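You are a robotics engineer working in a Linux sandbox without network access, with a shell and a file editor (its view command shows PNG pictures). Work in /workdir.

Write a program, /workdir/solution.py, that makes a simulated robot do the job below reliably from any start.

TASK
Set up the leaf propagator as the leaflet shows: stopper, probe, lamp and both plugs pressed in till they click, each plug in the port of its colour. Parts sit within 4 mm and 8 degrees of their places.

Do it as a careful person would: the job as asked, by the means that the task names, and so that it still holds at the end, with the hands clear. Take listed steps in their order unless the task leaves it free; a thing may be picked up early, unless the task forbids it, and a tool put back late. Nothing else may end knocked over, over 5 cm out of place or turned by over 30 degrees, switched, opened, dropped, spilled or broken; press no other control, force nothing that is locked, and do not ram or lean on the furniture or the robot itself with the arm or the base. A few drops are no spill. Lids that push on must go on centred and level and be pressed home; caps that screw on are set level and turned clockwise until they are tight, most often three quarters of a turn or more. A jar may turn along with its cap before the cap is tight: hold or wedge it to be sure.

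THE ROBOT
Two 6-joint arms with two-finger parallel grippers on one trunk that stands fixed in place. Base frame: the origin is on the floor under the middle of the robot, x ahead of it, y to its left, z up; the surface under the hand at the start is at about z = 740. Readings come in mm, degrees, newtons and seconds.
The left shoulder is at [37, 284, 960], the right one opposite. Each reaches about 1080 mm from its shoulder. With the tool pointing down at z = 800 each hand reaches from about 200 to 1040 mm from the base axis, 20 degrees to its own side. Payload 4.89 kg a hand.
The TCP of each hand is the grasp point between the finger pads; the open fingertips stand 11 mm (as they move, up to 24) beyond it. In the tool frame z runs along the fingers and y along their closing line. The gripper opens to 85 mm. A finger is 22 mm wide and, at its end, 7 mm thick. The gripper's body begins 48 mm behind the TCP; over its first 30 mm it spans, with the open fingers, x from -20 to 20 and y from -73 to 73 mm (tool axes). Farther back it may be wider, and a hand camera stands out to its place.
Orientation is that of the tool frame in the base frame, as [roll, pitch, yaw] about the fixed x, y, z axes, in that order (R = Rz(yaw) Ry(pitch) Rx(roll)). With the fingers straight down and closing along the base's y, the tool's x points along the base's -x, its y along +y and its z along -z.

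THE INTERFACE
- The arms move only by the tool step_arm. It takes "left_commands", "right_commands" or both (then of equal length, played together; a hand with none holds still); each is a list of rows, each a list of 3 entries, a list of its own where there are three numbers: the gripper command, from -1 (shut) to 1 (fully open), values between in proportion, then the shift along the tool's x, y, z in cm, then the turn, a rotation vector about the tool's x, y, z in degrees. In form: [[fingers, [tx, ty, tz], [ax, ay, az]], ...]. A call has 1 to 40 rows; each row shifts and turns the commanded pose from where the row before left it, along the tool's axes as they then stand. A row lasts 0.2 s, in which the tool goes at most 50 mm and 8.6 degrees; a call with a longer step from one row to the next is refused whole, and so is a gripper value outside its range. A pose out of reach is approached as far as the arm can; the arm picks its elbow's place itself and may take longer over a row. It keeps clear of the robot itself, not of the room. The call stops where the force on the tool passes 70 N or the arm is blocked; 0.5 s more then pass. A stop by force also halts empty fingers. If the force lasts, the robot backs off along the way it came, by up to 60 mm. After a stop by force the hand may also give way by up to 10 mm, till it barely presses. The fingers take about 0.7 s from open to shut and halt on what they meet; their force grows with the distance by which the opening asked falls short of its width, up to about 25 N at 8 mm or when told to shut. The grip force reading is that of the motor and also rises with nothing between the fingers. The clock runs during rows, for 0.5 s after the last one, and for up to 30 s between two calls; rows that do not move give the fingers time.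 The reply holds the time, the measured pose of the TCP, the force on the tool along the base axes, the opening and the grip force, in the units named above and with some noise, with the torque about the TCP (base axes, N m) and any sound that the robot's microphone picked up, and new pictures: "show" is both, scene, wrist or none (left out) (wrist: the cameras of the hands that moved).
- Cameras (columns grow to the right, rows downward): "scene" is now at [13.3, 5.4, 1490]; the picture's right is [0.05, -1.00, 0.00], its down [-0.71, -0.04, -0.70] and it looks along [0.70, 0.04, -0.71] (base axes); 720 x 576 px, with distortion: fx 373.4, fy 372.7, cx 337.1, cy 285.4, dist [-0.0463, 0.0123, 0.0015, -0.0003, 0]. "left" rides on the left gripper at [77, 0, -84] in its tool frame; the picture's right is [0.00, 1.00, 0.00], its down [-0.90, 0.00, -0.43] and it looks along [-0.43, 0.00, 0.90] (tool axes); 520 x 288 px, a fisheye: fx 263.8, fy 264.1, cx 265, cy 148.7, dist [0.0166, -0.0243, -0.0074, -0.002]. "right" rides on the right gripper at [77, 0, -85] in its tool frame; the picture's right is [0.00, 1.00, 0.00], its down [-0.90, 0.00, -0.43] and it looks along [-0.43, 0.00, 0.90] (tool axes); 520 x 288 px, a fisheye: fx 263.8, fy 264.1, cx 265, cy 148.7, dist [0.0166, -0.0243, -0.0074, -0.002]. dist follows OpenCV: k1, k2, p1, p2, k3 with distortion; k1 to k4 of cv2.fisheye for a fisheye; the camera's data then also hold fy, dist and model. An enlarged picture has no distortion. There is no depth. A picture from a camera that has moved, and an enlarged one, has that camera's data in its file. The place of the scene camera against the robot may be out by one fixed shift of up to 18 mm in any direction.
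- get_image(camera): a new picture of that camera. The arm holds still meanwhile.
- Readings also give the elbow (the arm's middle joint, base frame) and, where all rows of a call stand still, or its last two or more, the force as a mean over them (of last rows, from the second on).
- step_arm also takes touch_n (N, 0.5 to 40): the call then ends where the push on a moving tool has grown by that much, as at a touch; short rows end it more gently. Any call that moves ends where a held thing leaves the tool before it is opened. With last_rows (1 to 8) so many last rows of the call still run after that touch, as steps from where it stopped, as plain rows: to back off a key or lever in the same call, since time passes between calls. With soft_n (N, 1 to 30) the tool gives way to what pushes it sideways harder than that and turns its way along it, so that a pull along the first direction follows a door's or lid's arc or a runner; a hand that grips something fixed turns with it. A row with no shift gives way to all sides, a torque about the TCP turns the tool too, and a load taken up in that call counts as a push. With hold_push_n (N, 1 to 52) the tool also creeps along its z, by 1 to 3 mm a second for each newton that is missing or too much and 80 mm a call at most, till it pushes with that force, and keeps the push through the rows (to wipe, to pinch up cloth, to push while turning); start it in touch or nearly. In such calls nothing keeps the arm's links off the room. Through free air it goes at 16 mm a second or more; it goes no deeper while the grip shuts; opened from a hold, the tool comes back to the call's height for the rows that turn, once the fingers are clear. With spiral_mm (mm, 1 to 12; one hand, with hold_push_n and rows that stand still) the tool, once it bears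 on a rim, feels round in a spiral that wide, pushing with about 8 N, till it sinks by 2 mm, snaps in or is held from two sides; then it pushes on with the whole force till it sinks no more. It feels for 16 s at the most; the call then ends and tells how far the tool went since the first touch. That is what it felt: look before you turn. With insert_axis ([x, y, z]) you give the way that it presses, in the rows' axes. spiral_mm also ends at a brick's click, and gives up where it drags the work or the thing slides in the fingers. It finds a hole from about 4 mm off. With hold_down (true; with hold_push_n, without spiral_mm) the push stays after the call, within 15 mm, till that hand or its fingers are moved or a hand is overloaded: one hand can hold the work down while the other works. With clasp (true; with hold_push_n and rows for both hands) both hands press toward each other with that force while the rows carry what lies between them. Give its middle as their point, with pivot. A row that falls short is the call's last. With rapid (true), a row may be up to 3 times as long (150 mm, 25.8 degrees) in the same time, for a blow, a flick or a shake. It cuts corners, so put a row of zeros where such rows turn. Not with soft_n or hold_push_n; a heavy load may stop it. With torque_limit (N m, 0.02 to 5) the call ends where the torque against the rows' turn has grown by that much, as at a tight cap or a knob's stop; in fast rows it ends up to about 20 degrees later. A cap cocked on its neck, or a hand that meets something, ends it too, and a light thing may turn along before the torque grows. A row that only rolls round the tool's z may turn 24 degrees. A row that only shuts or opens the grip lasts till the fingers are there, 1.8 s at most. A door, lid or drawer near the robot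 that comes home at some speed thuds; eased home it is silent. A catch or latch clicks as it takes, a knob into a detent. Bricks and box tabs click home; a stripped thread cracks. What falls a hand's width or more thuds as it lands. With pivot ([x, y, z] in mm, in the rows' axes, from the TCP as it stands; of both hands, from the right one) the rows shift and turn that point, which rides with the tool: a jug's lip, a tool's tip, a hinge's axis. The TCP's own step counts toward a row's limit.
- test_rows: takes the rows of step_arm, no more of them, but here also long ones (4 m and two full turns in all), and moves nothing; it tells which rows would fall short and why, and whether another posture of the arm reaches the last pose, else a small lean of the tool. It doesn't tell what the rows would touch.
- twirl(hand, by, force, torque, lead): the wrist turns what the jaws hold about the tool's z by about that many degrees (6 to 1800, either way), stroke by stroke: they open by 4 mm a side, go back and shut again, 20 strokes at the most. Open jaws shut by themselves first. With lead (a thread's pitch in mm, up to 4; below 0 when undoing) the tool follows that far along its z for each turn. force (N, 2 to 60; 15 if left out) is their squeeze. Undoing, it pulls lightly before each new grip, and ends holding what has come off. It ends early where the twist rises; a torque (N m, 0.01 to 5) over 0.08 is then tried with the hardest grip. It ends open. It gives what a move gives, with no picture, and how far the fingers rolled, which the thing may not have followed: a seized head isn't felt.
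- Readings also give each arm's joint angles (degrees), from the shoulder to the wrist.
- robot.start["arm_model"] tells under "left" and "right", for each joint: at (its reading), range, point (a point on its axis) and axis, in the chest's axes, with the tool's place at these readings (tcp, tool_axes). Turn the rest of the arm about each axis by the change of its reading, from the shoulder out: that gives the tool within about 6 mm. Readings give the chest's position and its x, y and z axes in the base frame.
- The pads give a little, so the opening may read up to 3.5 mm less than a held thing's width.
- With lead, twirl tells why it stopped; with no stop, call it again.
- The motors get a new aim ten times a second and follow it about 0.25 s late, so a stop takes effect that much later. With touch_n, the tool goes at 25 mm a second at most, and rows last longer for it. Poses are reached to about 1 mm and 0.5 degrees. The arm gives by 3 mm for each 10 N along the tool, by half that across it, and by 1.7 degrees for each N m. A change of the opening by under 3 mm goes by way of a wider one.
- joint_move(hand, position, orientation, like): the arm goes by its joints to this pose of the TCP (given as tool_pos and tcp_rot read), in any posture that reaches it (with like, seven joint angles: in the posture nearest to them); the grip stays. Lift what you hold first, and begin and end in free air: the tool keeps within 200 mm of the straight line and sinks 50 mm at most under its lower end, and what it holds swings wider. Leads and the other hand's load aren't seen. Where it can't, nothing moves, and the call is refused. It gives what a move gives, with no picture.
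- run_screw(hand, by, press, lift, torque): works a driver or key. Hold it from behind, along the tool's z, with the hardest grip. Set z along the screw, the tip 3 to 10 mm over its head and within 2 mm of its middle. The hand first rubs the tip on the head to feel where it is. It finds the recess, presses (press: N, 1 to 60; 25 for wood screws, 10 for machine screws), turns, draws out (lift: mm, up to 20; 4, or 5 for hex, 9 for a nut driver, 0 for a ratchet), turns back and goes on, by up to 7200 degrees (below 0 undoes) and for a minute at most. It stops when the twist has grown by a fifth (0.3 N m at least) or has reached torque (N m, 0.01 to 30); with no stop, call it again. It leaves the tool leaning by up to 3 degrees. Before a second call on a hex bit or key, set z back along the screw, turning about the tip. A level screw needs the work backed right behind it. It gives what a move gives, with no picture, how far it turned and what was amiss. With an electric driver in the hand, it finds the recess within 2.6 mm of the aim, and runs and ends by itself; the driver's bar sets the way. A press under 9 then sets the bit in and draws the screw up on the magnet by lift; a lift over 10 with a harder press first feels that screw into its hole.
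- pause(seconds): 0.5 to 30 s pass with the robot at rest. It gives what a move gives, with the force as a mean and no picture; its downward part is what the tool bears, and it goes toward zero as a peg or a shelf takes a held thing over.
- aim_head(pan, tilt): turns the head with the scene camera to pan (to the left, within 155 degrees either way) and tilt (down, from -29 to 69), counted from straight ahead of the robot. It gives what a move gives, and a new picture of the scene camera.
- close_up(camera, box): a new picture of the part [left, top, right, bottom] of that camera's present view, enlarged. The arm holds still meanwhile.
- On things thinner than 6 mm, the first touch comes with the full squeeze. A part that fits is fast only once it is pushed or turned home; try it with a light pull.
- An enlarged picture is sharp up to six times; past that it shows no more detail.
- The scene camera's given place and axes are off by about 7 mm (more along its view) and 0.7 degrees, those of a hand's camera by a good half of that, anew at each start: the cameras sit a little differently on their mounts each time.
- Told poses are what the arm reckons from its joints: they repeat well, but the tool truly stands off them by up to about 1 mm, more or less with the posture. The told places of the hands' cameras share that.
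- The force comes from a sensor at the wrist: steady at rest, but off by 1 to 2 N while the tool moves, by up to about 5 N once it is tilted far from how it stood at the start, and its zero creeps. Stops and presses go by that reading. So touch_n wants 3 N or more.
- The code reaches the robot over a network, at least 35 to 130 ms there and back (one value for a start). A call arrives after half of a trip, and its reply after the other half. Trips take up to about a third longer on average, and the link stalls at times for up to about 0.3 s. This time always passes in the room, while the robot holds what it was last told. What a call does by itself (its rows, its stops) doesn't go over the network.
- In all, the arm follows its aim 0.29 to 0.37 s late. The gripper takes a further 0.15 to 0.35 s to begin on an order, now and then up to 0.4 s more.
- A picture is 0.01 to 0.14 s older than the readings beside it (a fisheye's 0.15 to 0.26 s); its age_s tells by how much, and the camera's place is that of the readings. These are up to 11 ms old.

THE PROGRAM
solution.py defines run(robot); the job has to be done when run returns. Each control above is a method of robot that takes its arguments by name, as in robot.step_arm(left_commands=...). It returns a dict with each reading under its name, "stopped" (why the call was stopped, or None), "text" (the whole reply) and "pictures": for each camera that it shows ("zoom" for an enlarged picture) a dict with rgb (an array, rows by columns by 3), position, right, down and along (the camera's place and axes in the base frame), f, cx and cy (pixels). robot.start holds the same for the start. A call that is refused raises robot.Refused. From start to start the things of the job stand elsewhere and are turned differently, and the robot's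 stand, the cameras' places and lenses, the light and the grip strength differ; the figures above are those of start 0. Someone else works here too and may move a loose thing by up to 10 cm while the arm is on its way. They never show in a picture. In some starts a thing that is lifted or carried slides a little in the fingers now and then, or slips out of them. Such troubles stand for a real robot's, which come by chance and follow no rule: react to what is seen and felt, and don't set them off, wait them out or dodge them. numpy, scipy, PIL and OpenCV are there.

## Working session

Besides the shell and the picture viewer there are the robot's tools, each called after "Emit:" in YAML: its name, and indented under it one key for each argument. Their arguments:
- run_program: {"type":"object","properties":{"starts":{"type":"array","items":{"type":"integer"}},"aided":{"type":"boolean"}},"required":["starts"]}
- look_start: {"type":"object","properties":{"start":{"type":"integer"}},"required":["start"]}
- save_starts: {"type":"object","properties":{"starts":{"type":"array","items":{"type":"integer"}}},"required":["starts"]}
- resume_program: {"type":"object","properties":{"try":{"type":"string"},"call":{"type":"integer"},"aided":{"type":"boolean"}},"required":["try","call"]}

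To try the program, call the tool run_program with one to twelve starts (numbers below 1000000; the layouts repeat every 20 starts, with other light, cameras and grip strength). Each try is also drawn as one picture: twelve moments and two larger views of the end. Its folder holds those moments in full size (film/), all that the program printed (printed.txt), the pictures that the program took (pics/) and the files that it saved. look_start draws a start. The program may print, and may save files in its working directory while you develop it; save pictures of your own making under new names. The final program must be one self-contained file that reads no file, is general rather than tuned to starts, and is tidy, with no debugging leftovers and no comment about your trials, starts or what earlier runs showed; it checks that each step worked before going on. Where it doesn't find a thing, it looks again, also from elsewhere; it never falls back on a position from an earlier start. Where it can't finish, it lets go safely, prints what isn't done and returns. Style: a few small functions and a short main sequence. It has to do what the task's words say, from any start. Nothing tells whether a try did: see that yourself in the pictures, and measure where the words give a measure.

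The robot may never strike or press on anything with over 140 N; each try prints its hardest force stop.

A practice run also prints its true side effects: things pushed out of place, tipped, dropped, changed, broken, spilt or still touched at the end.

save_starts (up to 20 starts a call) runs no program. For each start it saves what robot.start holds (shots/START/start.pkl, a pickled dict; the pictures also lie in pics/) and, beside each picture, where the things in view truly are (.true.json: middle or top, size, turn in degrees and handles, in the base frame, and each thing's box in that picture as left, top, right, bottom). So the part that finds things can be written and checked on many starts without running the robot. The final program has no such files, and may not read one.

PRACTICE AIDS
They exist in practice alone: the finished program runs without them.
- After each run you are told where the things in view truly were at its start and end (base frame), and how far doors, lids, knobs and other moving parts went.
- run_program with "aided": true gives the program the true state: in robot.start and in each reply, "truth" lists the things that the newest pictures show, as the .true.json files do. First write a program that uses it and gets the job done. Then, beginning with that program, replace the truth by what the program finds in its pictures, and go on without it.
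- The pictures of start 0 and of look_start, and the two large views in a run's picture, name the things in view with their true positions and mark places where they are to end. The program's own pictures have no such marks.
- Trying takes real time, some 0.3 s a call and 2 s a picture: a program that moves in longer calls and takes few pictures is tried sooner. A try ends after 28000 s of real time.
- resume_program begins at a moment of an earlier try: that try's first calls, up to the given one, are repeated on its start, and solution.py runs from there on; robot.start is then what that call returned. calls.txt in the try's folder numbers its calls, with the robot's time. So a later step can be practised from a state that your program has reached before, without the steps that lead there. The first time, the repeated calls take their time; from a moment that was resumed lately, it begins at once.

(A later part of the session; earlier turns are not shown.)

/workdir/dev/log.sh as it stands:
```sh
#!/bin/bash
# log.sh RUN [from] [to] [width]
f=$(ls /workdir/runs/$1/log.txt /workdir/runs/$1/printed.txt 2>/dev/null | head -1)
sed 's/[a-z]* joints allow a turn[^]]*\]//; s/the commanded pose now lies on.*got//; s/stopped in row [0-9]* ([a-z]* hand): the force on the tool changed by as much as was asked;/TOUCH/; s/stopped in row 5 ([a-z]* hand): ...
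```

```bash
cd /workdir/dev; export OMP_NUM_THREADS=1; free -m | head -2; tail -5 ../runs/021_start8/log.txt | cut -c1-200; tail -3 ../runs/021_start8/calls.txt | cut -c1-200; cat ../runs/021_start8/printed.txt | tail -5; ./log.sh 021_start8 52 66 170;  echo; ./log.sh 021_start3 195 460 170 | grep -v confirm
```

```text
               total        used        free      shared  buff/cache   available
Mem:            3984         366        3140          13         702        3618
[247 696s] right 1  [ 573.7 -200.6  897.3] F [ 0.4  1.1 -1.9] w 24.0 | 
[248 701s] right 24  [ 719.3 -209.2  825.1] F [-1.8 -0.2 -0.6] w 24.0 | 
[250 717s] confirm probe 0.53 moved [-0.3  0.3  0.4] tilt 90 true [654.0, -267.0, 748.0] yaw 132.0 tilt 90 err [-1.  -0.2  0.4]
[251 719s] right 2  [ 698.5 -226.2  796.2] F [-1.7  0.4 -0.7] w 24.0 | 
[252 721s] right 5 {'touch_n': 6} [ 679.3 -243.5  766.1] F [-1.8  0.8 -0.3] w 24.0 | 
252 481.8 s step_arm
253 482.9 s pause
254 483.0 s close_up
62 Trying again: the left hand fell short: stopped in row 6 (left hand): 
[54 187s] see grid True 0.98 [862.3 71.6 739.8] yaw 19.8 tilt 0.1 true [862.0, 72.0, 750.0] yaw 110.0 tilt 0 err [ 0.3 -0.4 -0.2]
[54 189s] plan grid left roll -35>-28 lean 28>28 open 43 [634.7 -29.6 751.9] yaw -0.0 tilt 0.0
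[58 198s] confirm grid 0.96 moved [-0.1 0.1 0.2] tilt 0 true [862.0, 72.0, 750.0] yaw 110.0 tilt 0 err [ 0.3 -0.3 0.1]
[60 202s] left 6 {'touch_n': 6} [883.3 78.1 776.9] F [-0.3 0.5 0. ] w 43.2 | TOUCH 
[62 206s] Trying again: the left hand fell short: TOUCH 
[64 208s] see grid True 0.99 [887.2 146.8 740.2] yaw 21.4 tilt 0.2 true [887.0, 147.0, 750.0] yaw 111.0 tilt 0 err [ 0.1 -0.2 0.2]
[64 210s] plan grid left roll 62>67 lean 28>28 open 43 [634.7 -29.6 751.9] yaw -0.0 tilt 0.0

[195 596s] right 11 {'touch_n': 4} [635.2 19.1 861.8] F [-0.1 0.6 0.2] w 18.8 | heard: snap TOUCH 
[197 600s] === install probe
[200 608s] see probe True 0.85 [ 775.4 -116. 748. ] yaw -82.4 tilt 91.2 true [776.0, -121.0, 748.0] yaw 7.0 tilt 90 err [ 0. 0. -0.1]
[200 608s] plan probe None
[200 609s] plan probe left roll -124>-57 lean 19>34 open 24 [830.6 158.1 747.6] yaw 60.0 tilt 76.5
[214 663s] left 23 {'touch_n': 4} [824.7 147.4 771.5] F [ 1.8 -0.6 1.6] w 15.6 | TOUCH 
[219 690s] see probe True 0.86 [833.1 154.8 748. ] yaw -117.9 tilt 91.4 true [830.0, 150.0, 748.0] yaw -27.0 tilt 90 err [ 0.9 0.3 -0.1]
[219 691s] plan probe left roll 93>68 lean 41>50 open 24 [635.1 -69.3 832.9] yaw 90.0 tilt 0.4
[232 1117s] aim probe 0.79 held moved [0.1 0.7 4.2] [-0.3 -7.5 0.2] holder 0.63 moved [0.5 0.3 0. ] true [635.0, -70.0, 887.0] yaw -66.0 tilt 2 err [ 0.4 -2. -0.6]
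[234 1132s] left 16 {'touch_n': 4} [635.1 -53.7 899.1] F [ 1. -1.1 0.5] w 15.2 | TOUCH 
[235 1147s] left 5 {'hold_push_n': 20, , 'spiral_mm': 4} [637.5 -51.6 895.1] F [ 0.7 0. -0.3] w 0.0 | went: [2.5, 1.9, -3.8] the held thing left the tool
[239 1166s] Trying again: the probe did not go in
[242 1176s] see probe False 0.12 [832.8 154.7 740. ] yaw 67.2 tilt 89.1 true [592.0, -120.0, 778.0] yaw 34.0 tilt 78 err [238.5 270.2 -37.9]
[244 1180s] see probe False 0.03 [832.8 154.7 740. ] yaw 67.2 tilt 89.1 true [592.0, -120.0, 778.0] yaw 34.0 tilt 78 err [238.5 270.2 -37.9]
[251 1203s] see probe False 0.17 [ 816.6 -134.4 748. ] yaw -72.8 tilt 85.9 true [592.0, -120.0, 778.0] yaw 34.0 tilt 78 err [223. -9.7 -29.7]
[253 1208s] see probe True 0.39 [ 815.1 -130.9 748. ] yaw 111.0 tilt 90.3 true [592.0, -120.0, 778.0] yaw 34.0 tilt 78 err [221.1 -6.3 -30. ]
[255 1213s] see probe False 0.32 [ 815.1 -130.9 748. ] yaw 111.0 tilt 90.3 true [592.0, -120.0, 778.0] yaw 34.0 tilt 78 err [221.1 -6.3 -30. ]
[258 1222s] see probe False 0.05 [790.4 -63.8 761.7] yaw -105.4 tilt 2.2 true [592.0, -120.0, 778.0] yaw 34.0 tilt 78 err [198.5 56.3 -11.3]
[260 1227s] see probe True 0.35 [795.2 -58.8 761.7] yaw -54.4 tilt 2.1 true [592.0, -120.0, 778.0] yaw 34.0 tilt 78 err [203.3 61.4 -11.3]
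[262 1232s] see probe False 0.07 [795.2 -58.8 761.7] yaw -54.4 tilt 2.1 true [592.0, -120.0, 778.0] yaw 34.0 tilt 78 err [203.3 61.4 -11.3]
[271 1258s] see probe True 0.78 [ 585.1 -119.7 784.1] yaw -53.7 tilt 100.4 true [592.0, -120.0, 778.0] yaw 34.0 tilt 78 err [-3.5 -3.3 5.2]
[271 1258s] plan probe None
[271 1259s] plan probe left roll 10>143 lean 10>14 open 24 [831.7 157.1 747.6] yaw 30.0 tilt 76.5
[276 1273s] Trying again: the probe is not where it was
[280 1285s] see probe True 0.76 [ 584.1 -118.6 784. ] yaw -54.1 tilt 99.5 true [592.0, -120.0, 778.0] yaw 34.0 tilt 78 err [-4.6 -2.2 5.2]
[280 1285s] plan probe None
[280 1286s] plan probe left roll 11>143 lean 10>14 open 24 [831.7 157.1 747.6] yaw 30.0 tilt 76.5
[285 1297s] Trying again: the probe is not where it was
[289 1308s] see probe True 0.79 [ 584.3 -118.9 784. ] yaw -56.4 tilt 98.2 true [592.0, -120.0, 778.0] yaw 34.0 tilt 78 err [-4.5 -2.6 5.3]
[289 1309s] plan probe None
[289 1309s] plan probe left roll 12>143 lean 8>14 open 24 [831.7 157.1 747.6] yaw 30.0 tilt 76.5
[294 1322s] Trying again: the probe is not where it was
[298 1334s] see probe True 0.74 [ 584.5 -118.8 783.9] yaw -56.6 tilt 97.5 true [592.0, -120.0, 778.0] yaw 34.0 tilt 78 err [-4.3 -2.6 5.2]
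[298 1334s] plan probe None
[298 1334s] plan probe left roll 13>143 lean 8>14 open 24 [831.7 157.1 747.6] yaw 30.0 tilt 76.5
[303 1346s] Trying again: the probe is not where it was
[307 1356s] see probe True 0.77 [ 584.3 -118.7 783.8] yaw -57.3 tilt 97.3 true [592.0, -120.0, 778.0] yaw 34.0 tilt 78 err [-4.6 -2.5 5.2]
[307 1357s] plan probe None
[307 1357s] plan probe left roll 13>144 lean 7>14 open 24 [831.7 177.1 747.6] yaw 30.0 tilt 76.5
[318 1392s] Trying again: the probe is not where it was
[322 1403s] see probe True 0.76 [ 585.8 -118.1 783.7] yaw -60.2 tilt 99.8 true [593.0, -120.0, 778.0] yaw 22.0 tilt 90 err [-4.5 -2.2 4.9]
[322 1404s] plan probe None
[322 1404s] plan probe left roll 19>143 lean 10>14 open 24 [831.7 157.1 747.6] yaw 30.0 tilt 76.5
[337 1491s] left 23 {'touch_n': 4} [815.2 147.4 778.6] F [ 0.3 -0.6 -0.5] w 16.0 | TOUCH 
[342 1509s] see probe True 0.84 [834.9 162.9 748. ] yaw -154.1 tilt 90.3 true [829.0, 161.0, 748.0] yaw -64.0 tilt 90 err [ 1.4 -0.3 -0. ]
[342 1510s] plan probe left roll 141>-26 lean 20>70 open 24 [635.7 -69. 832.9] yaw -169.9 tilt 0.4
[356 2015s] aim probe 0.62 held moved [0.3 0.1 0.2] [-0. 0. 0.] holder 0.73 moved [-2.2 0. -0.1] true [634.0, -69.0, 889.0] yaw 167.0 tilt 0 err [0. 0.3 0.3]
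[358 2048s] left 16 {'touch_n': 4} [614.1 -72.1 870.5] F [-0.8 3.6 -3.5] w 16.0 | TOUCH 
[359 2062s] left 5 {'hold_push_n': 20, , 'spiral_mm': 4} [614.8 -72.2 859.3] F [ 0.2 3. -1.5] w 16.0 | went: [0.7, -0.1, -10.1] heard: snap it sank and bears again, or is
[361 2067s] === install lamp
[365 2078s] see lamp True 0.97 [ 769.8 -259.4 772. ] yaw -89.8 tilt 2.1 true [709.0, -260.0, 835.0] yaw -90.0 tilt 2 err [-0.3 0.5 -0.3]
[365 2078s] plan lamp right roll 2>20 lean 2>0 open 42 [725.7 -29. 770.1] yaw -89.9 tilt 0.0
[378 2124s] aim lamp 0.76 held moved [-0.4 -0. 0. ] [ 0. -0.2 -0.1] holder 0.94 moved [-1.1 -0.6 0. ] true [666.0, -30.0, 884.0] yaw -90.0 tilt 0 err [0.3 0.6 0.4]
[380 2136s] right 16 {'touch_n': 4} [727.9 -29.6 938. ] F [-0.1 -0.6 0.8] w 22.0 | TOUCH 
[381 2207s] right 5 {'hold_push_n': 20, , 'spiral_mm': 4} [727.2 -25.9 936.3] F [-0.6 0.7 9.8] w 22.0 | went: [-0.7, 3.6, -0.8]
[384 2218s] aim lamp 0.76 held moved [ 0.8 0. -0. ] [0. 0.3 0. ] holder 0.97 moved [ 0.2 -0.1 -0. ] true [663.0, -27.0, 882.0] yaw -90.0 tilt 2 err [ 0.7 -0.2 0.2]
[386 2231s] right 15 {'touch_n': 4} [727.2 -30. 936.2] F [-0.3 -0.5 0.7] w 22.0 | TOUCH 
[387 2293s] right 5 {'hold_push_n': 20, , 'spiral_mm': 6} [726. -26.4 918.9] F [-1.8 -0.9 2.6] w 22.0 | went: [-1.3, 3.8, -16.6] it sank and bears again, or is held from 
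[391 2305s] see lamp True 0.98 [722.4 -30. 773.1] yaw -90.1 tilt 2.0 true [663.0, -28.0, 835.0] yaw -90.0 tilt 3 err [-1.1 -0.5 1.4]
[391 2306s] plan lamp right roll 21>20 lean 2>0 open 42 [724.8 -29.7 770.1] yaw -89.9 tilt 0.0
[404 2337s] aim lamp 0.74 held moved [-0.3 0. -0. ] [ 0. -0.1 0. ] holder 0.96 moved [-0. 0.4 -0. ] true [666.0, -31.0, 884.0] yaw -90.0 tilt 0 err [-0.2 0.7 1.4]
[406 2357s] right 15 {'touch_n': 4} [728.7 -29.6 919.8] F [-0.1 -0.6 1.4] w 22.0 | TOUCH 
[407 2368s] right 5 {'hold_push_n': 20, , 'spiral_mm': 4} [728.5 -29.6 917.3] F [ 0.3 -0.9 1.1] w 22.0 | went: [-0.2, 0.0, -2.0] heard: snap it sank and bears again, or i
[408 2371s] right 1 [728.5 -29.7 917.1] F [-0.3 -0.3 -0.2] w 30.8 | heard: pop
[409 2373s] === install blue plug
[412 2381s] see blue plug True 0.88 [ 815.7 -139.6 747. ] yaw 102.3 tilt 90.4 true [814.0, -134.0, 747.0] yaw -168.0 tilt 90 err [ 0.4 0.7 -0. ]
[412 2381s] plan blue plug right roll 98>32 lean 20>70 open 22 [ 604.6 -142.8 770. ] yaw -70.0 tilt 0.0
[425 2453s] aim blue plug 0.49 held moved [-0.2 0. -0.3] [ 0. -0.3 0. ] holder 0.81 moved [ 1. -0.6 -0.1] true [605.0, -143.0, 819.0] yaw 138.0 tilt 3 err [ 0. -0.9 0.2]
[427 2466s] right 12 {'touch_n': 4} [ 611.5 -161.7 805.7] F [-0.7 -1.8 -1.7] w 14.1 | TOUCH 
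[428 2485s] right 5 {'hold_push_n': 20, , 'spiral_mm': 4} [ 612.2 -163.2 795.2] F [-2. -0.8 3.1] w 14.1 | went: [0.6, -1.1, -8.5] heard: snap it sank and bears again, or 
[430 2498s] === install yellow plug
[433 2506s] see yellow plug True 0.95 [ 747.8 -329.1 772.8] yaw 157.7 tilt 0.6 true [748.0, -329.0, 779.0] yaw -107.0 tilt 0 err [-0.2 -0.1 0.3]
[433 2513s] plan yellow plug right roll -12>-30 lean 19>20 open 34 [ 680.5 -143.5 769.9] yaw -170.3 tilt 0.0
[446 2563s] aim yellow plug 0.23 held moved [-0.8 0. -0.7] [-0. -0.2 -0. ] holder 0.87 moved [-0.7 1.1 -0.2] true [681.0, -144.0, 820.0] yaw -71.0 tilt 1 err [ 0.2 0.9 -0
[448 2582s] right 12 {'touch_n': 4} [ 673.4 -147.9 807.1] F [ 0.2 -1.6 -3.1] w 14.1 | TOUCH 
[449 2625s] right 5 {'hold_push_n': 20, , 'spiral_mm': 4} [ 672.3 -147.2 799.5] F [-1.5 -1.2 -0.4] w 13.7 | went: [-1.3, 0.9, -5.5] heard: snap it sank and bears again, o
[452 2641s] Not done: nothing
[452 2641s] end
```

```bash
cd /workdir/dev; wc -l *.py; cat build.sh; cat a_geom.py b_see.py
```

```text
   146 a_geom.py
   244 b_see.py
   190 c_arm.py
   212 d_parts.py
    96 debug.py
    36 e1.py
    28 e2.py
    30 e3.py
   235 e_bench.py
   289 f_job.py
    56 lib.py
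    48 m1.py
    55 m2.py
    21 m3.py
    16 m4.py
    17 pics.py
    10 rep.py
    12 sheet.py
    23 t1.py
    20 t10.py
    36 t2.py
    17 t3.py
    30 t4.py
    11 t5.py
     9 t6.py
    20 t7.py
    13 t8.py
     9 t9.py
     6 v1.py
    41 x0.py
  1976 total
#!/bin/bash
cd /workdir/dev
if [ "$1" = final ]; then cat [a-z]_*.py > ../solution.py; else cat [a-z]_*.py debug.py $1 > ../solution.py; fi
python -m py_compile ../solution.py && wc -l ../solution.py
"""Sets up the leaf propagator: grid, cells, dome, stopper, probe, lamp and plugs, in the leaflet's order.

Lengths are in mm and angles in degrees. A pose is a 4 x 4 matrix in the robot's base frame.
"""
from contextlib import suppress
from copy import copy
from dataclasses import dataclass
from functools import cache, cached_property
from itertools import chain, product

import cv2
import numpy as np
from scipy.ndimage import gaussian_filter1d
from scipy.optimize import least_squares
from scipy.spatial import ConvexHull
from scipy.spatial.transform import Rotation

TABLE = 740.0
UP = np.array([0.0, 0.0, 1.0])
DOWN = np.diag([-1.0, 1.0, -1.0, 1.0])
RANDOM = np.random.default_rng(1)


class Trouble(Exception):
    """A step did not go as it should."""


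def first(item):
    return item[0]


def ranked(scored):
    return sorted(scored, key=first, reverse=True)


# ---------------------------------------------------------------- geometry

def pose(position, rotation=np.eye(3)):
    result = np.eye(4)
    result[:3, :3], result[:3, 3] = rotation, position
    return result


def shift(x=0.0, y=0.0, z=0.0):
    return pose([x, y, z])


def turn(axis, angle):
    return pose(0, Rotation.from_euler(axis, angle, degrees=True).as_matrix())


def nudge(six):
    """The pose made of a shift and a rotation vector."""
    return pose(six[:3], cv2.Rodrigues(np.radians(six[3:]))[0])


def inv(T):
    return np.linalg.inv(T)


def apply(T, points):
    return np.asarray(points, float) @ T[:3, :3].T + T[:3, 3]


def unit(v):
    return v / (np.linalg.norm(v, axis=-1, keepdims=True) + 1e-12)


def gap(A, B):
    return np.linalg.norm(A[:3, 3] - B[:3, 3])


def angle(a, b):
    return np.degrees(np.arccos(np.clip(unit(a) @ unit(b), -1, 1)))


def heading(v):
    return np.degrees(np.arctan2(v[1], v[0]))


def rect(w, h, z, x=0.0, y=0.0):
    return np.array([[x + a * w / 2, y + b * h / 2, z] for a, b in product((-1, 1), repeat=2)])


def disc(diameter, z, x=0.0, y=0.0):
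    a = np.linspace(0, 2 * np.pi, 48, endpoint=False)
    return np.c_[x + diameter / 2 * np.cos(a), y + diameter / 2 * np.sin(a), np.full(48, z)]


def solid(*faces):
    return np.vstack(faces)


def is_solid(points):
    return np.linalg.matrix_rank(points - points[0], 0.01) == 3


def surface(points, count):
    """Points spread evenly over a convex solid, each with its outward normal times its share of the area."""
    hull = ConvexHull(points)
    a, b, c = points[hull.simplices].transpose(1, 0, 2)
    areas = np.cumsum(np.linalg.norm(np.cross(b - a, c - a), axis=1) / 2)
    k = np.searchsorted(areas, (np.arange(count) + 0.5) / count * areas[-1])
    u, v = (np.arange(count)[:, None] * [0.7549, 0.5698] % 1).T[..., None]
    return a[k] + np.sqrt(u) * ((b - a)[k] + v * (c - b)[k]), hull.equations[k, :3] * areas[-1] / count


def box(xs, ys, zs):
    """A box as the pose of its middle and its half sizes."""
    low, high = np.sort([xs, ys, zs]).T
    return pose((low + high) / 2), (high - low) / 2


def corners(boxes):
    return np.vstack([apply(middle, half * np.array(list(product((-1, 1), repeat=3)))) for middle, half in boxes])


def bevelled(piece, bevel):
    middle, half = piece
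    return corners([(middle, half - bevel * (1 - axis)) for axis in np.eye(3)])


def placed(T, boxes):
    return [(T @ middle, half) for middle, half in boxes]


def distance(points, boxes):
    """How far each point is from the nearest box; below zero inside one."""
    nearest = np.full(len(points), np.inf)
    for middle, half in boxes:
        out = np.abs((points - middle[:3, 3]) @ middle[:3, :3]) - half
        nearest = np.minimum(nearest, np.linalg.norm(np.maximum(out, 0), axis=1) + np.minimum(out.max(1), 0))
    return nearest


def hidden(eye, points, boxes):
    """Which points a box hides from the eye."""
    result = np.zeros(len(points), bool)
    for middle, half in boxes:
        start, ends = apply(inv(middle), eye), apply(inv(middle), points)
        cuts = (np.array([[-half], [half]]) - start) / (ends - start + 1e-9)
        enter, leave = cuts.min(0).max(1), cuts.max(0).min(1)
        result |= (enter < leave) & (enter < 0.985) & (leave > 0)
    return result


# ---------------------------------------------------------------- pictures

def ramp(value, low, high):
    return np.clip((value - low) / (high - low), 0, 1)


class View:
    """An enlarged picture of a ball in the room, the pose of its camera and the boxes that block its sight."""

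    def __init__(self, picture, camera, centre, radius, covers=(), cast=None):
        self.rgb = picture["rgb"].astype(np.float32)
        self.f, self.middle = picture["f"], np.array([picture["cx"], picture["cy"]])
        self.pose, self.centre, self.radius, self.covers = camera, np.asarray(centre, float), radius, list(covers)
        r, g, b = np.log(cv2.GaussianBlur(self.rgb, (0, 0), 0.7) + 10).transpose(2, 0, 1)
        self.warm, self.green, self.light = r - b, g - (r + b) / 2, (r + g + b) / 3
        plain = (np.abs(self.warm) < 0.4) & (self.green < 0.3)
        self.table = plain & (self.green >= np.percentile(self.green[plain], 80)) if plain.any() else ~plain
        self.cast = cast or (np.clip(np.median(self.warm[self.table]), -0.2, 0.2), np.clip(np.median(self.green[self.table]), 0.04, 0.2))

    def behind(self, boxes):
        """The same view with more boxes in its way."""
        view = copy(self)
        view.colours, view.covers = self.colours, self.covers + boxes
        return view

    def ignoring(self, boxes):
        """The same view without what lies in line with the boxes."""
        eye = self.pose[:3, 3]
        return self.behind([(pose(eye + (middle[:3, 3] - eye) / 10, middle[:3, :3]), half / 10) for middle, half in boxes])

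    def on_level(self, uv, z):
        """Where the rays of pixels meet the height z."""
        rays = np.c_[(np.atleast_2d(uv) - self.middle) / self.f, np.ones(len(np.atleast_2d(uv)))] @ self.pose[:3, :3].T
        return self.pose[:3, 3] + rays * (z - self.pose[2, 3]) / np.minimum(rays[:, 2:], -1e-3)

    def pixels(self, T, points):
        """The pixels of points whose frame has the pose T in the camera's frame."""
        q = apply(T, points)
        return q[..., :2] / np.maximum(q[..., 2:], 1) * self.f + self.middle

    def project(self, points):
        return self.pixels(inv(self.pose), points)

    def inside(self, uv, border=2):
        return ((uv > border) & (uv < np.array(self.rgb.shape[1::-1]) - 1 - border)).all(-1)

    @cached_property
    def colours(self):
        """How much each pixel has of each colour, judged against the green of the table."""
        warm, green, light = self.warm - self.cast[0], self.green - self.cast[1], self.light - np.median(self.light[self.table])
        cool = ramp(np.abs(warm), 0.45, 0.3)
        grey = ramp(green, -0.05, -0.1) * cool
        return {"grey": grey, "white": grey * ramp(light, 0.1, 0.4), "black": grey * ramp(light, 0.3, 0.0),
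                "table": ramp(green, -0.1, -0.05) * ramp(green, 0.25, 0.12) * cool,
                "pot": ramp(green, 0.06, 0.2) * cool,
                "print": ramp(cv2.blur(np.abs(light - cv2.GaussianBlur(light, (0, 0), 2)), (15, 15)), 0.008, 0.02) * grey,
                "dark": -light / 0.7, "bright": light / 0.5 + 0.2,
                "wood": ramp(warm, 0.3, 0.45) * ramp(green, 0.12, 0.02) * ramp(green, -0.35, -0.25),
                "yellow": ramp(warm, 0.4, 0.6) * ramp(green + light / 10, -0.05, 0.03),
                "red": ramp(warm, 0.2, 0.4) * ramp(green, -0.22, -0.35), "blue": ramp(warm, -0.25, -0.55)}


def sample(image, uv):
    return cv2.remap(image, uv.astype(np.float32), None, cv2.INTER_LINEAR)


def search(view, marks, z, period, count=1):
    """The best scores and level poses for a pattern of coloured patches (colour, x, y, w, h, weight)."""
    centre, span = view.on_level(view.project(view.centre), z)[0], view.radius
    reach = max(np.hypot(abs(x) + w / 2, abs(y) + h / 2) for _, x, y, w, h, _ in marks)
    step = max(reach / 50, span / 200, 0.8)
    n, pad = int(span * 1.2 / step), int(reach / step) + 1
    axis = np.arange(-n - pad, n + pad + 1) * step
    plane = np.stack([*np.meshgrid(axis, axis), np.zeros((len(axis),) * 2)], -1).astype(np.float32)
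    outside = np.hypot(*np.meshgrid(axis[pad:-pad], axis[pad:-pad])) > span * 1.2
    found = []
    for yaw in np.arange(*period, np.clip(np.degrees(2.5 * step / reach), 3, 10)):
        T = shift(*centre[:2], z) @ turn("z", yaw)
        uv = view.pixels(inv(view.pose) @ T, plane)
        layers = {c: sample(view.colours[c], uv).clip(0, 1) for c in {mark[0] for mark in marks}}
        score = np.where(outside, -99.0, 0.0)
        for colour, x, y, w, h, weight in marks:
            mean = cv2.blur(layers[colour], (int(w / step) // 2 * 2 + 1, int(h / step) // 2 * 2 + 1))
            i, j = pad + round(y / step), pad + round(x / step)
            mean = mean[i:i + 2 * n + 1, j:j + 2 * n + 1]
            score += abs(weight) * np.log(0.02 + (mean if weight > 0 else 1 - mean))
        for _ in range(count):
            i, j = np.unravel_index(score.argmax(), score.shape)
            found.append((score[i, j], T @ shift((j - n) * step, (i - n) * step)))
            cv2.circle(score, (int(j), int(i)), pad, -99.0, -1)
    best, full = [], sum(abs(mark[5]) for mark in marks)
    for score, T in ranked(found):
        if len(best) < count and all(gap(T, other) > reach * 0.8 for _, other in best):
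            best.append((np.exp(score / full), T))
    return best


def blobs(mask, thickness, most):
    """The middles of the largest patches of a mask that are thick enough and have no more than the given area."""
    kernel = cv2.getStructuringElement(cv2.MORPH_ELLIPSE, (int(thickness / 2) * 2 + 1,) * 2)
    _, _, stats, middles = cv2.connectedComponentsWithStats(cv2.morphologyEx(mask.astype(np.uint8), cv2.MORPH_OPEN, kernel))
    areas = stats[1:, cv2.CC_STAT_AREA]
    return [middles[k + 1] for k in np.argsort(-areas) if most / 20 < areas[k] < most][:3]


def hunt(view, part, floor, known):
    """Poses in which the part, resting on the floor in any attitude, covers a patch of its colour that no known shape explains."""
    scale = view.f / apply(inv(view.pose), view.centre)[2]
    gains = {colour: 2 * view.colours[colour] - 1 for colour, _, _ in part.coat}
    for points, colour in known:
        if colour in gains and apply(inv(view.pose), points)[:, 2].min() > 20:
            rim = cv2.convexHull(view.project(points).astype(np.int32))
            cv2.polylines(cv2.fillConvexPoly(gains[colour], rim, 0.0), [rim], True, 0.0, int(4 * scale) + 1)
    colour, coated, normals = part.coat[0]
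    middle, eye = coated.mean(0), view.pose[:3, 3]
    feet, area = part.feet, np.linalg.norm(normals, axis=1).sum() / 4

    def judge(turns, places):
        R = turns.as_matrix()
        points = (feet - middle) @ R.transpose(0, 2, 1) + places[:, None]
        heights = floor(points)
        in_hole = (R[:, 2, 2, None] > 0.95) & (feet[:, 2] < 0) & (heights > TABLE + 20)
        places[:, 2] += np.where(in_hole, -np.inf, heights - points[..., 2]).max(1)
        score = 0
        for colour, points, normals in part.coat:
            rays = (points - middle) @ R.transpose(0, 2, 1) + (places - eye)[:, None]
            facing = np.maximum(-np.einsum("ijk,ijk->ij", normals @ R.transpose(0, 2, 1), rays), 0) / (rays ** 2).sum(2) ** 1.5
            score += (facing * sample(gains[colour], view.project(rays + eye))).sum(1) * (view.f / scale) ** 2 / area
        return score

    found = []
    for pixel in blobs(gains[colour] > 0, 6 * scale, 5 * area * scale ** 2):
        spots = np.vstack([view.on_level(pixel, TABLE + z) for z in range(2, 190, 3)])
        spots = spots[(np.abs(spots[:, 2] - floor(spots) - part.size * 0.7) < part.size * 0.7) & ~hidden(eye, spots, view.covers)]
        if not len(spots):
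            continue
        places, kinds = RANDOM.choice(spots, 1200), np.arange(1200) % len(part.rests)
        turns = Rotation.from_rotvec(RANDOM.uniform(0, 2 * np.pi, (1200, 1)) * UP) * Rotation.from_matrix(np.array(part.rests)[kinds, :3, :3])
        best = np.lexsort((-judge(turns, places), kinds)).reshape(len(part.rests), -1).T.ravel()[:40]
        turns, places = turns[best], places[best]
        ups = np.repeat(turns.as_matrix()[:, 2], 10, 0)
        for spread in np.geomspace(1, 0.1, 16):
            steps = RANDOM.normal(0, spread, (40, 10, 6)) * (RANDOM.random((40, 10, 6)) < 0.5) * (np.arange(10) > 0)[:, None]
            parents = np.repeat(np.arange(40), 10)
            turns = Rotation.from_rotvec(steps.reshape(-1, 6)[:, 3:] * 0.25) * turns[parents]
            places = places[parents] + steps.reshape(-1, 6)[:, :3] * (2 + part.size / 10)
            scores = judge(turns, places) + 3 * ((turns.as_matrix()[:, 2] * ups).sum(1) - 1)
            best = scores.reshape(40, 10).argmax(1) + np.arange(40) * 10
            turns, places, scores = turns[best], places[best], scores[best]
        distinct = []
        for k in np.argsort(-scores):
            T = pose(places[k], turns[k].as_matrix()) @ pose(-middle)
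            if scores[k] > 0.1 and all(angle(T[:3, 2], other[:3, 2]) > 10 or gap(T, other) > part.size / 2 for other in distinct):
                distinct.append(T)
        found += distinct[:7]
    return found


def outline(view, T, shapes):
    """Points on the visible outlines of convex shapes, their outward normals in the picture and their colours."""
    hulls = []
    for points, _ in shapes:
        order = cv2.convexHull(view.pixels(T, points).astype(np.float32), returnPoints=False)[:, 0]
        hulls.append((points[order], view.pixels(T, points[order]), is_solid(points)))
    points, normals, colours = [], [], []
    for (rim, uv, thick), (_, colour) in zip(hulls, shapes):
        sides, spans = np.roll(uv, -1, 0) - uv, np.roll(rim, -1, 0) - rim
        ends = np.r_[0, np.cumsum(np.linalg.norm(sides, axis=1))]
        count = int(np.clip(ends[-1] / 6, 16, 100))
        k, part = np.divmod(np.interp((np.arange(count) + 0.5) / count * ends[-1], ends, np.arange(len(ends))), 1)
        k = k.astype(int)
        at = rim[k] + spans[k] * part[:, None]
        pixels = view.pixels(T, at)
        keep = view.inside(pixels) & ~hidden(view.pose[:3, 3], apply(view.pose @ T, at), view.covers) & (thick or inv(T)[2, 3] > rim[0, 2])
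        for _, other, other_thick in hulls:
            if thick and other_thick and other is not uv:
                edge = unit(np.roll(other, -1, 0) - other)[:, ::-1] * [1, -1]
                keep &= ((pixels[:, None] - other) * edge).sum(2).max(1) > 1
        points.append(at[keep])
        normals.append((unit(sides)[:, ::-1] * [1, -1])[k[keep]])
        colours += [colour] * keep.sum()
    return np.vstack(points), np.vstack(normals), np.array(colours)


def edges(view, T, shapes, reach):
    """Outline points, their normals, the edge pixel that matches each, whether there is one, and pixels per mm."""
    points, normals, colours = outline(view, T, shapes)
    if not len(points):
        return points, normals, normals, np.zeros(0, bool), 1.0
    uv, scale = view.pixels(T, points), view.f / apply(T, points)[:, 2].mean()
    reach = max(reach * scale, 2.0)
    steps = np.arange(-reach - 3, reach + 3.01, 0.5)
    lines = uv[:, None] + steps[:, None] * normals[:, None]
    across = normals[:, None, ::-1] * [1, -1]
    profile = sum(sample(view.rgb, lines + k * across) for k in (-1, 0, 1)) / 3
    slope = 2 * np.linalg.norm(gaussian_filter1d(profile, 1.5, axis=1, order=1), axis=2)
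    gate = np.ones_like(slope)
    for colour in set(colours) - {"any"}:
        share = sample(view.colours[colour.lstrip("-")], lines[colours == colour])
        drop = np.roll(share, 5, 1) - np.roll(share, -5, 1)
        gate[colours == colour] = ramp(-drop if colour[0] == "-" else drop, 0.1, 0.4)
    peak = (slope >= np.roll(slope, 1, 1)) & (slope > np.roll(slope, -1, 1)) & (np.abs(steps) <= reach)
    worth = peak * gate * np.sqrt(slope) * (slope > 3) * np.exp(-0.7 * (steps / reach) ** 2) * view.inside(lines, 1)
    rows, k = np.arange(len(uv)), np.clip(worth.argmax(1), 1, len(steps) - 2)
    before, top, after = slope[rows, k - 1], slope[rows, k], slope[rows, k + 1]
    offset = steps[k] + 0.25 * np.clip((after - before) / np.maximum(2 * top - before - after, 1e-6), -1, 1)
    return points, normals, uv + offset[:, None] * normals, worth[rows, k] > 0.5, scale


def align(sights, sigma, reach):
    """Fits unknowns x, with spreads sigma, so that outlines lie on edges.

    A sight is (view, shapes, place), where place(x) is the pose of the shapes in the camera's frame.
    Returns x and, for each sight, the share of its outline that then lies on an edge.
    """
    sigma, x = np.r_[sigma, 0.3], np.zeros(len(sigma) + 1)  # the last unknown is how much all outlines swell
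    for width in np.geomspace(reach, 0.6, 3 + int(np.log2(reach + 1))):
        matches = [edges(view, place(x[:-1]), shapes, width) for view, shapes, place in sights]

        def misses(x):
            return [((view.pixels(place(x[:-1]), points) - uv) * normals).sum(1) + x[-1] * scale
                    for (view, _, place), (points, normals, uv, _, scale) in zip(sights, matches)]

        base = np.concatenate(misses(x))
        slopes = np.array([np.concatenate(misses(x + 0.01 * e)) - base for e in np.eye(len(x))]).T / 0.01
        loose = np.concatenate([np.full(len(ok), max(width * scale / 3, 0.5)) for *_, ok, scale in matches])
        trust = np.concatenate([ok * min(1, 25 / (len(ok) + 1)) / (0.3 + 0.15 * scale) ** 2 for *_, ok, scale in matches])
        step = np.zeros(len(x))
        for _ in range(8):
            weight = trust / (1 + ((base + slopes @ step) / loose) ** 2) ** 2
            step = -np.linalg.solve(slopes.T * weight @ slopes + np.diag(sigma ** -2), slopes.T * weight @ base + x / sigma ** 2)
        x = x + step
    x[-1] = np.clip(x[-1], -0.3, 0.3)
    return x[:-1], [(ok & (np.abs(miss) < 0.8 + 0.2 * scale)).sum() / max(len(ok), 20)
                    for miss, (*_, ok, scale) in zip(misses(x), matches)]


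def fit(views, shapes, T, sigma, reach, pivot=np.eye(4)):
    """The pose near T at which the shapes fit the views, and how well they fit. Sigma holds for the pivot, a pose in T's frame."""
    back = inv(pivot)
    x, shares = align([(view, shapes, lambda x, near=inv(view.pose) @ T @ pivot: near @ nudge(x) @ back) for view in views], sigma, reach)
    return T @ pivot @ nudge(x) @ back, np.mean(shares)
```

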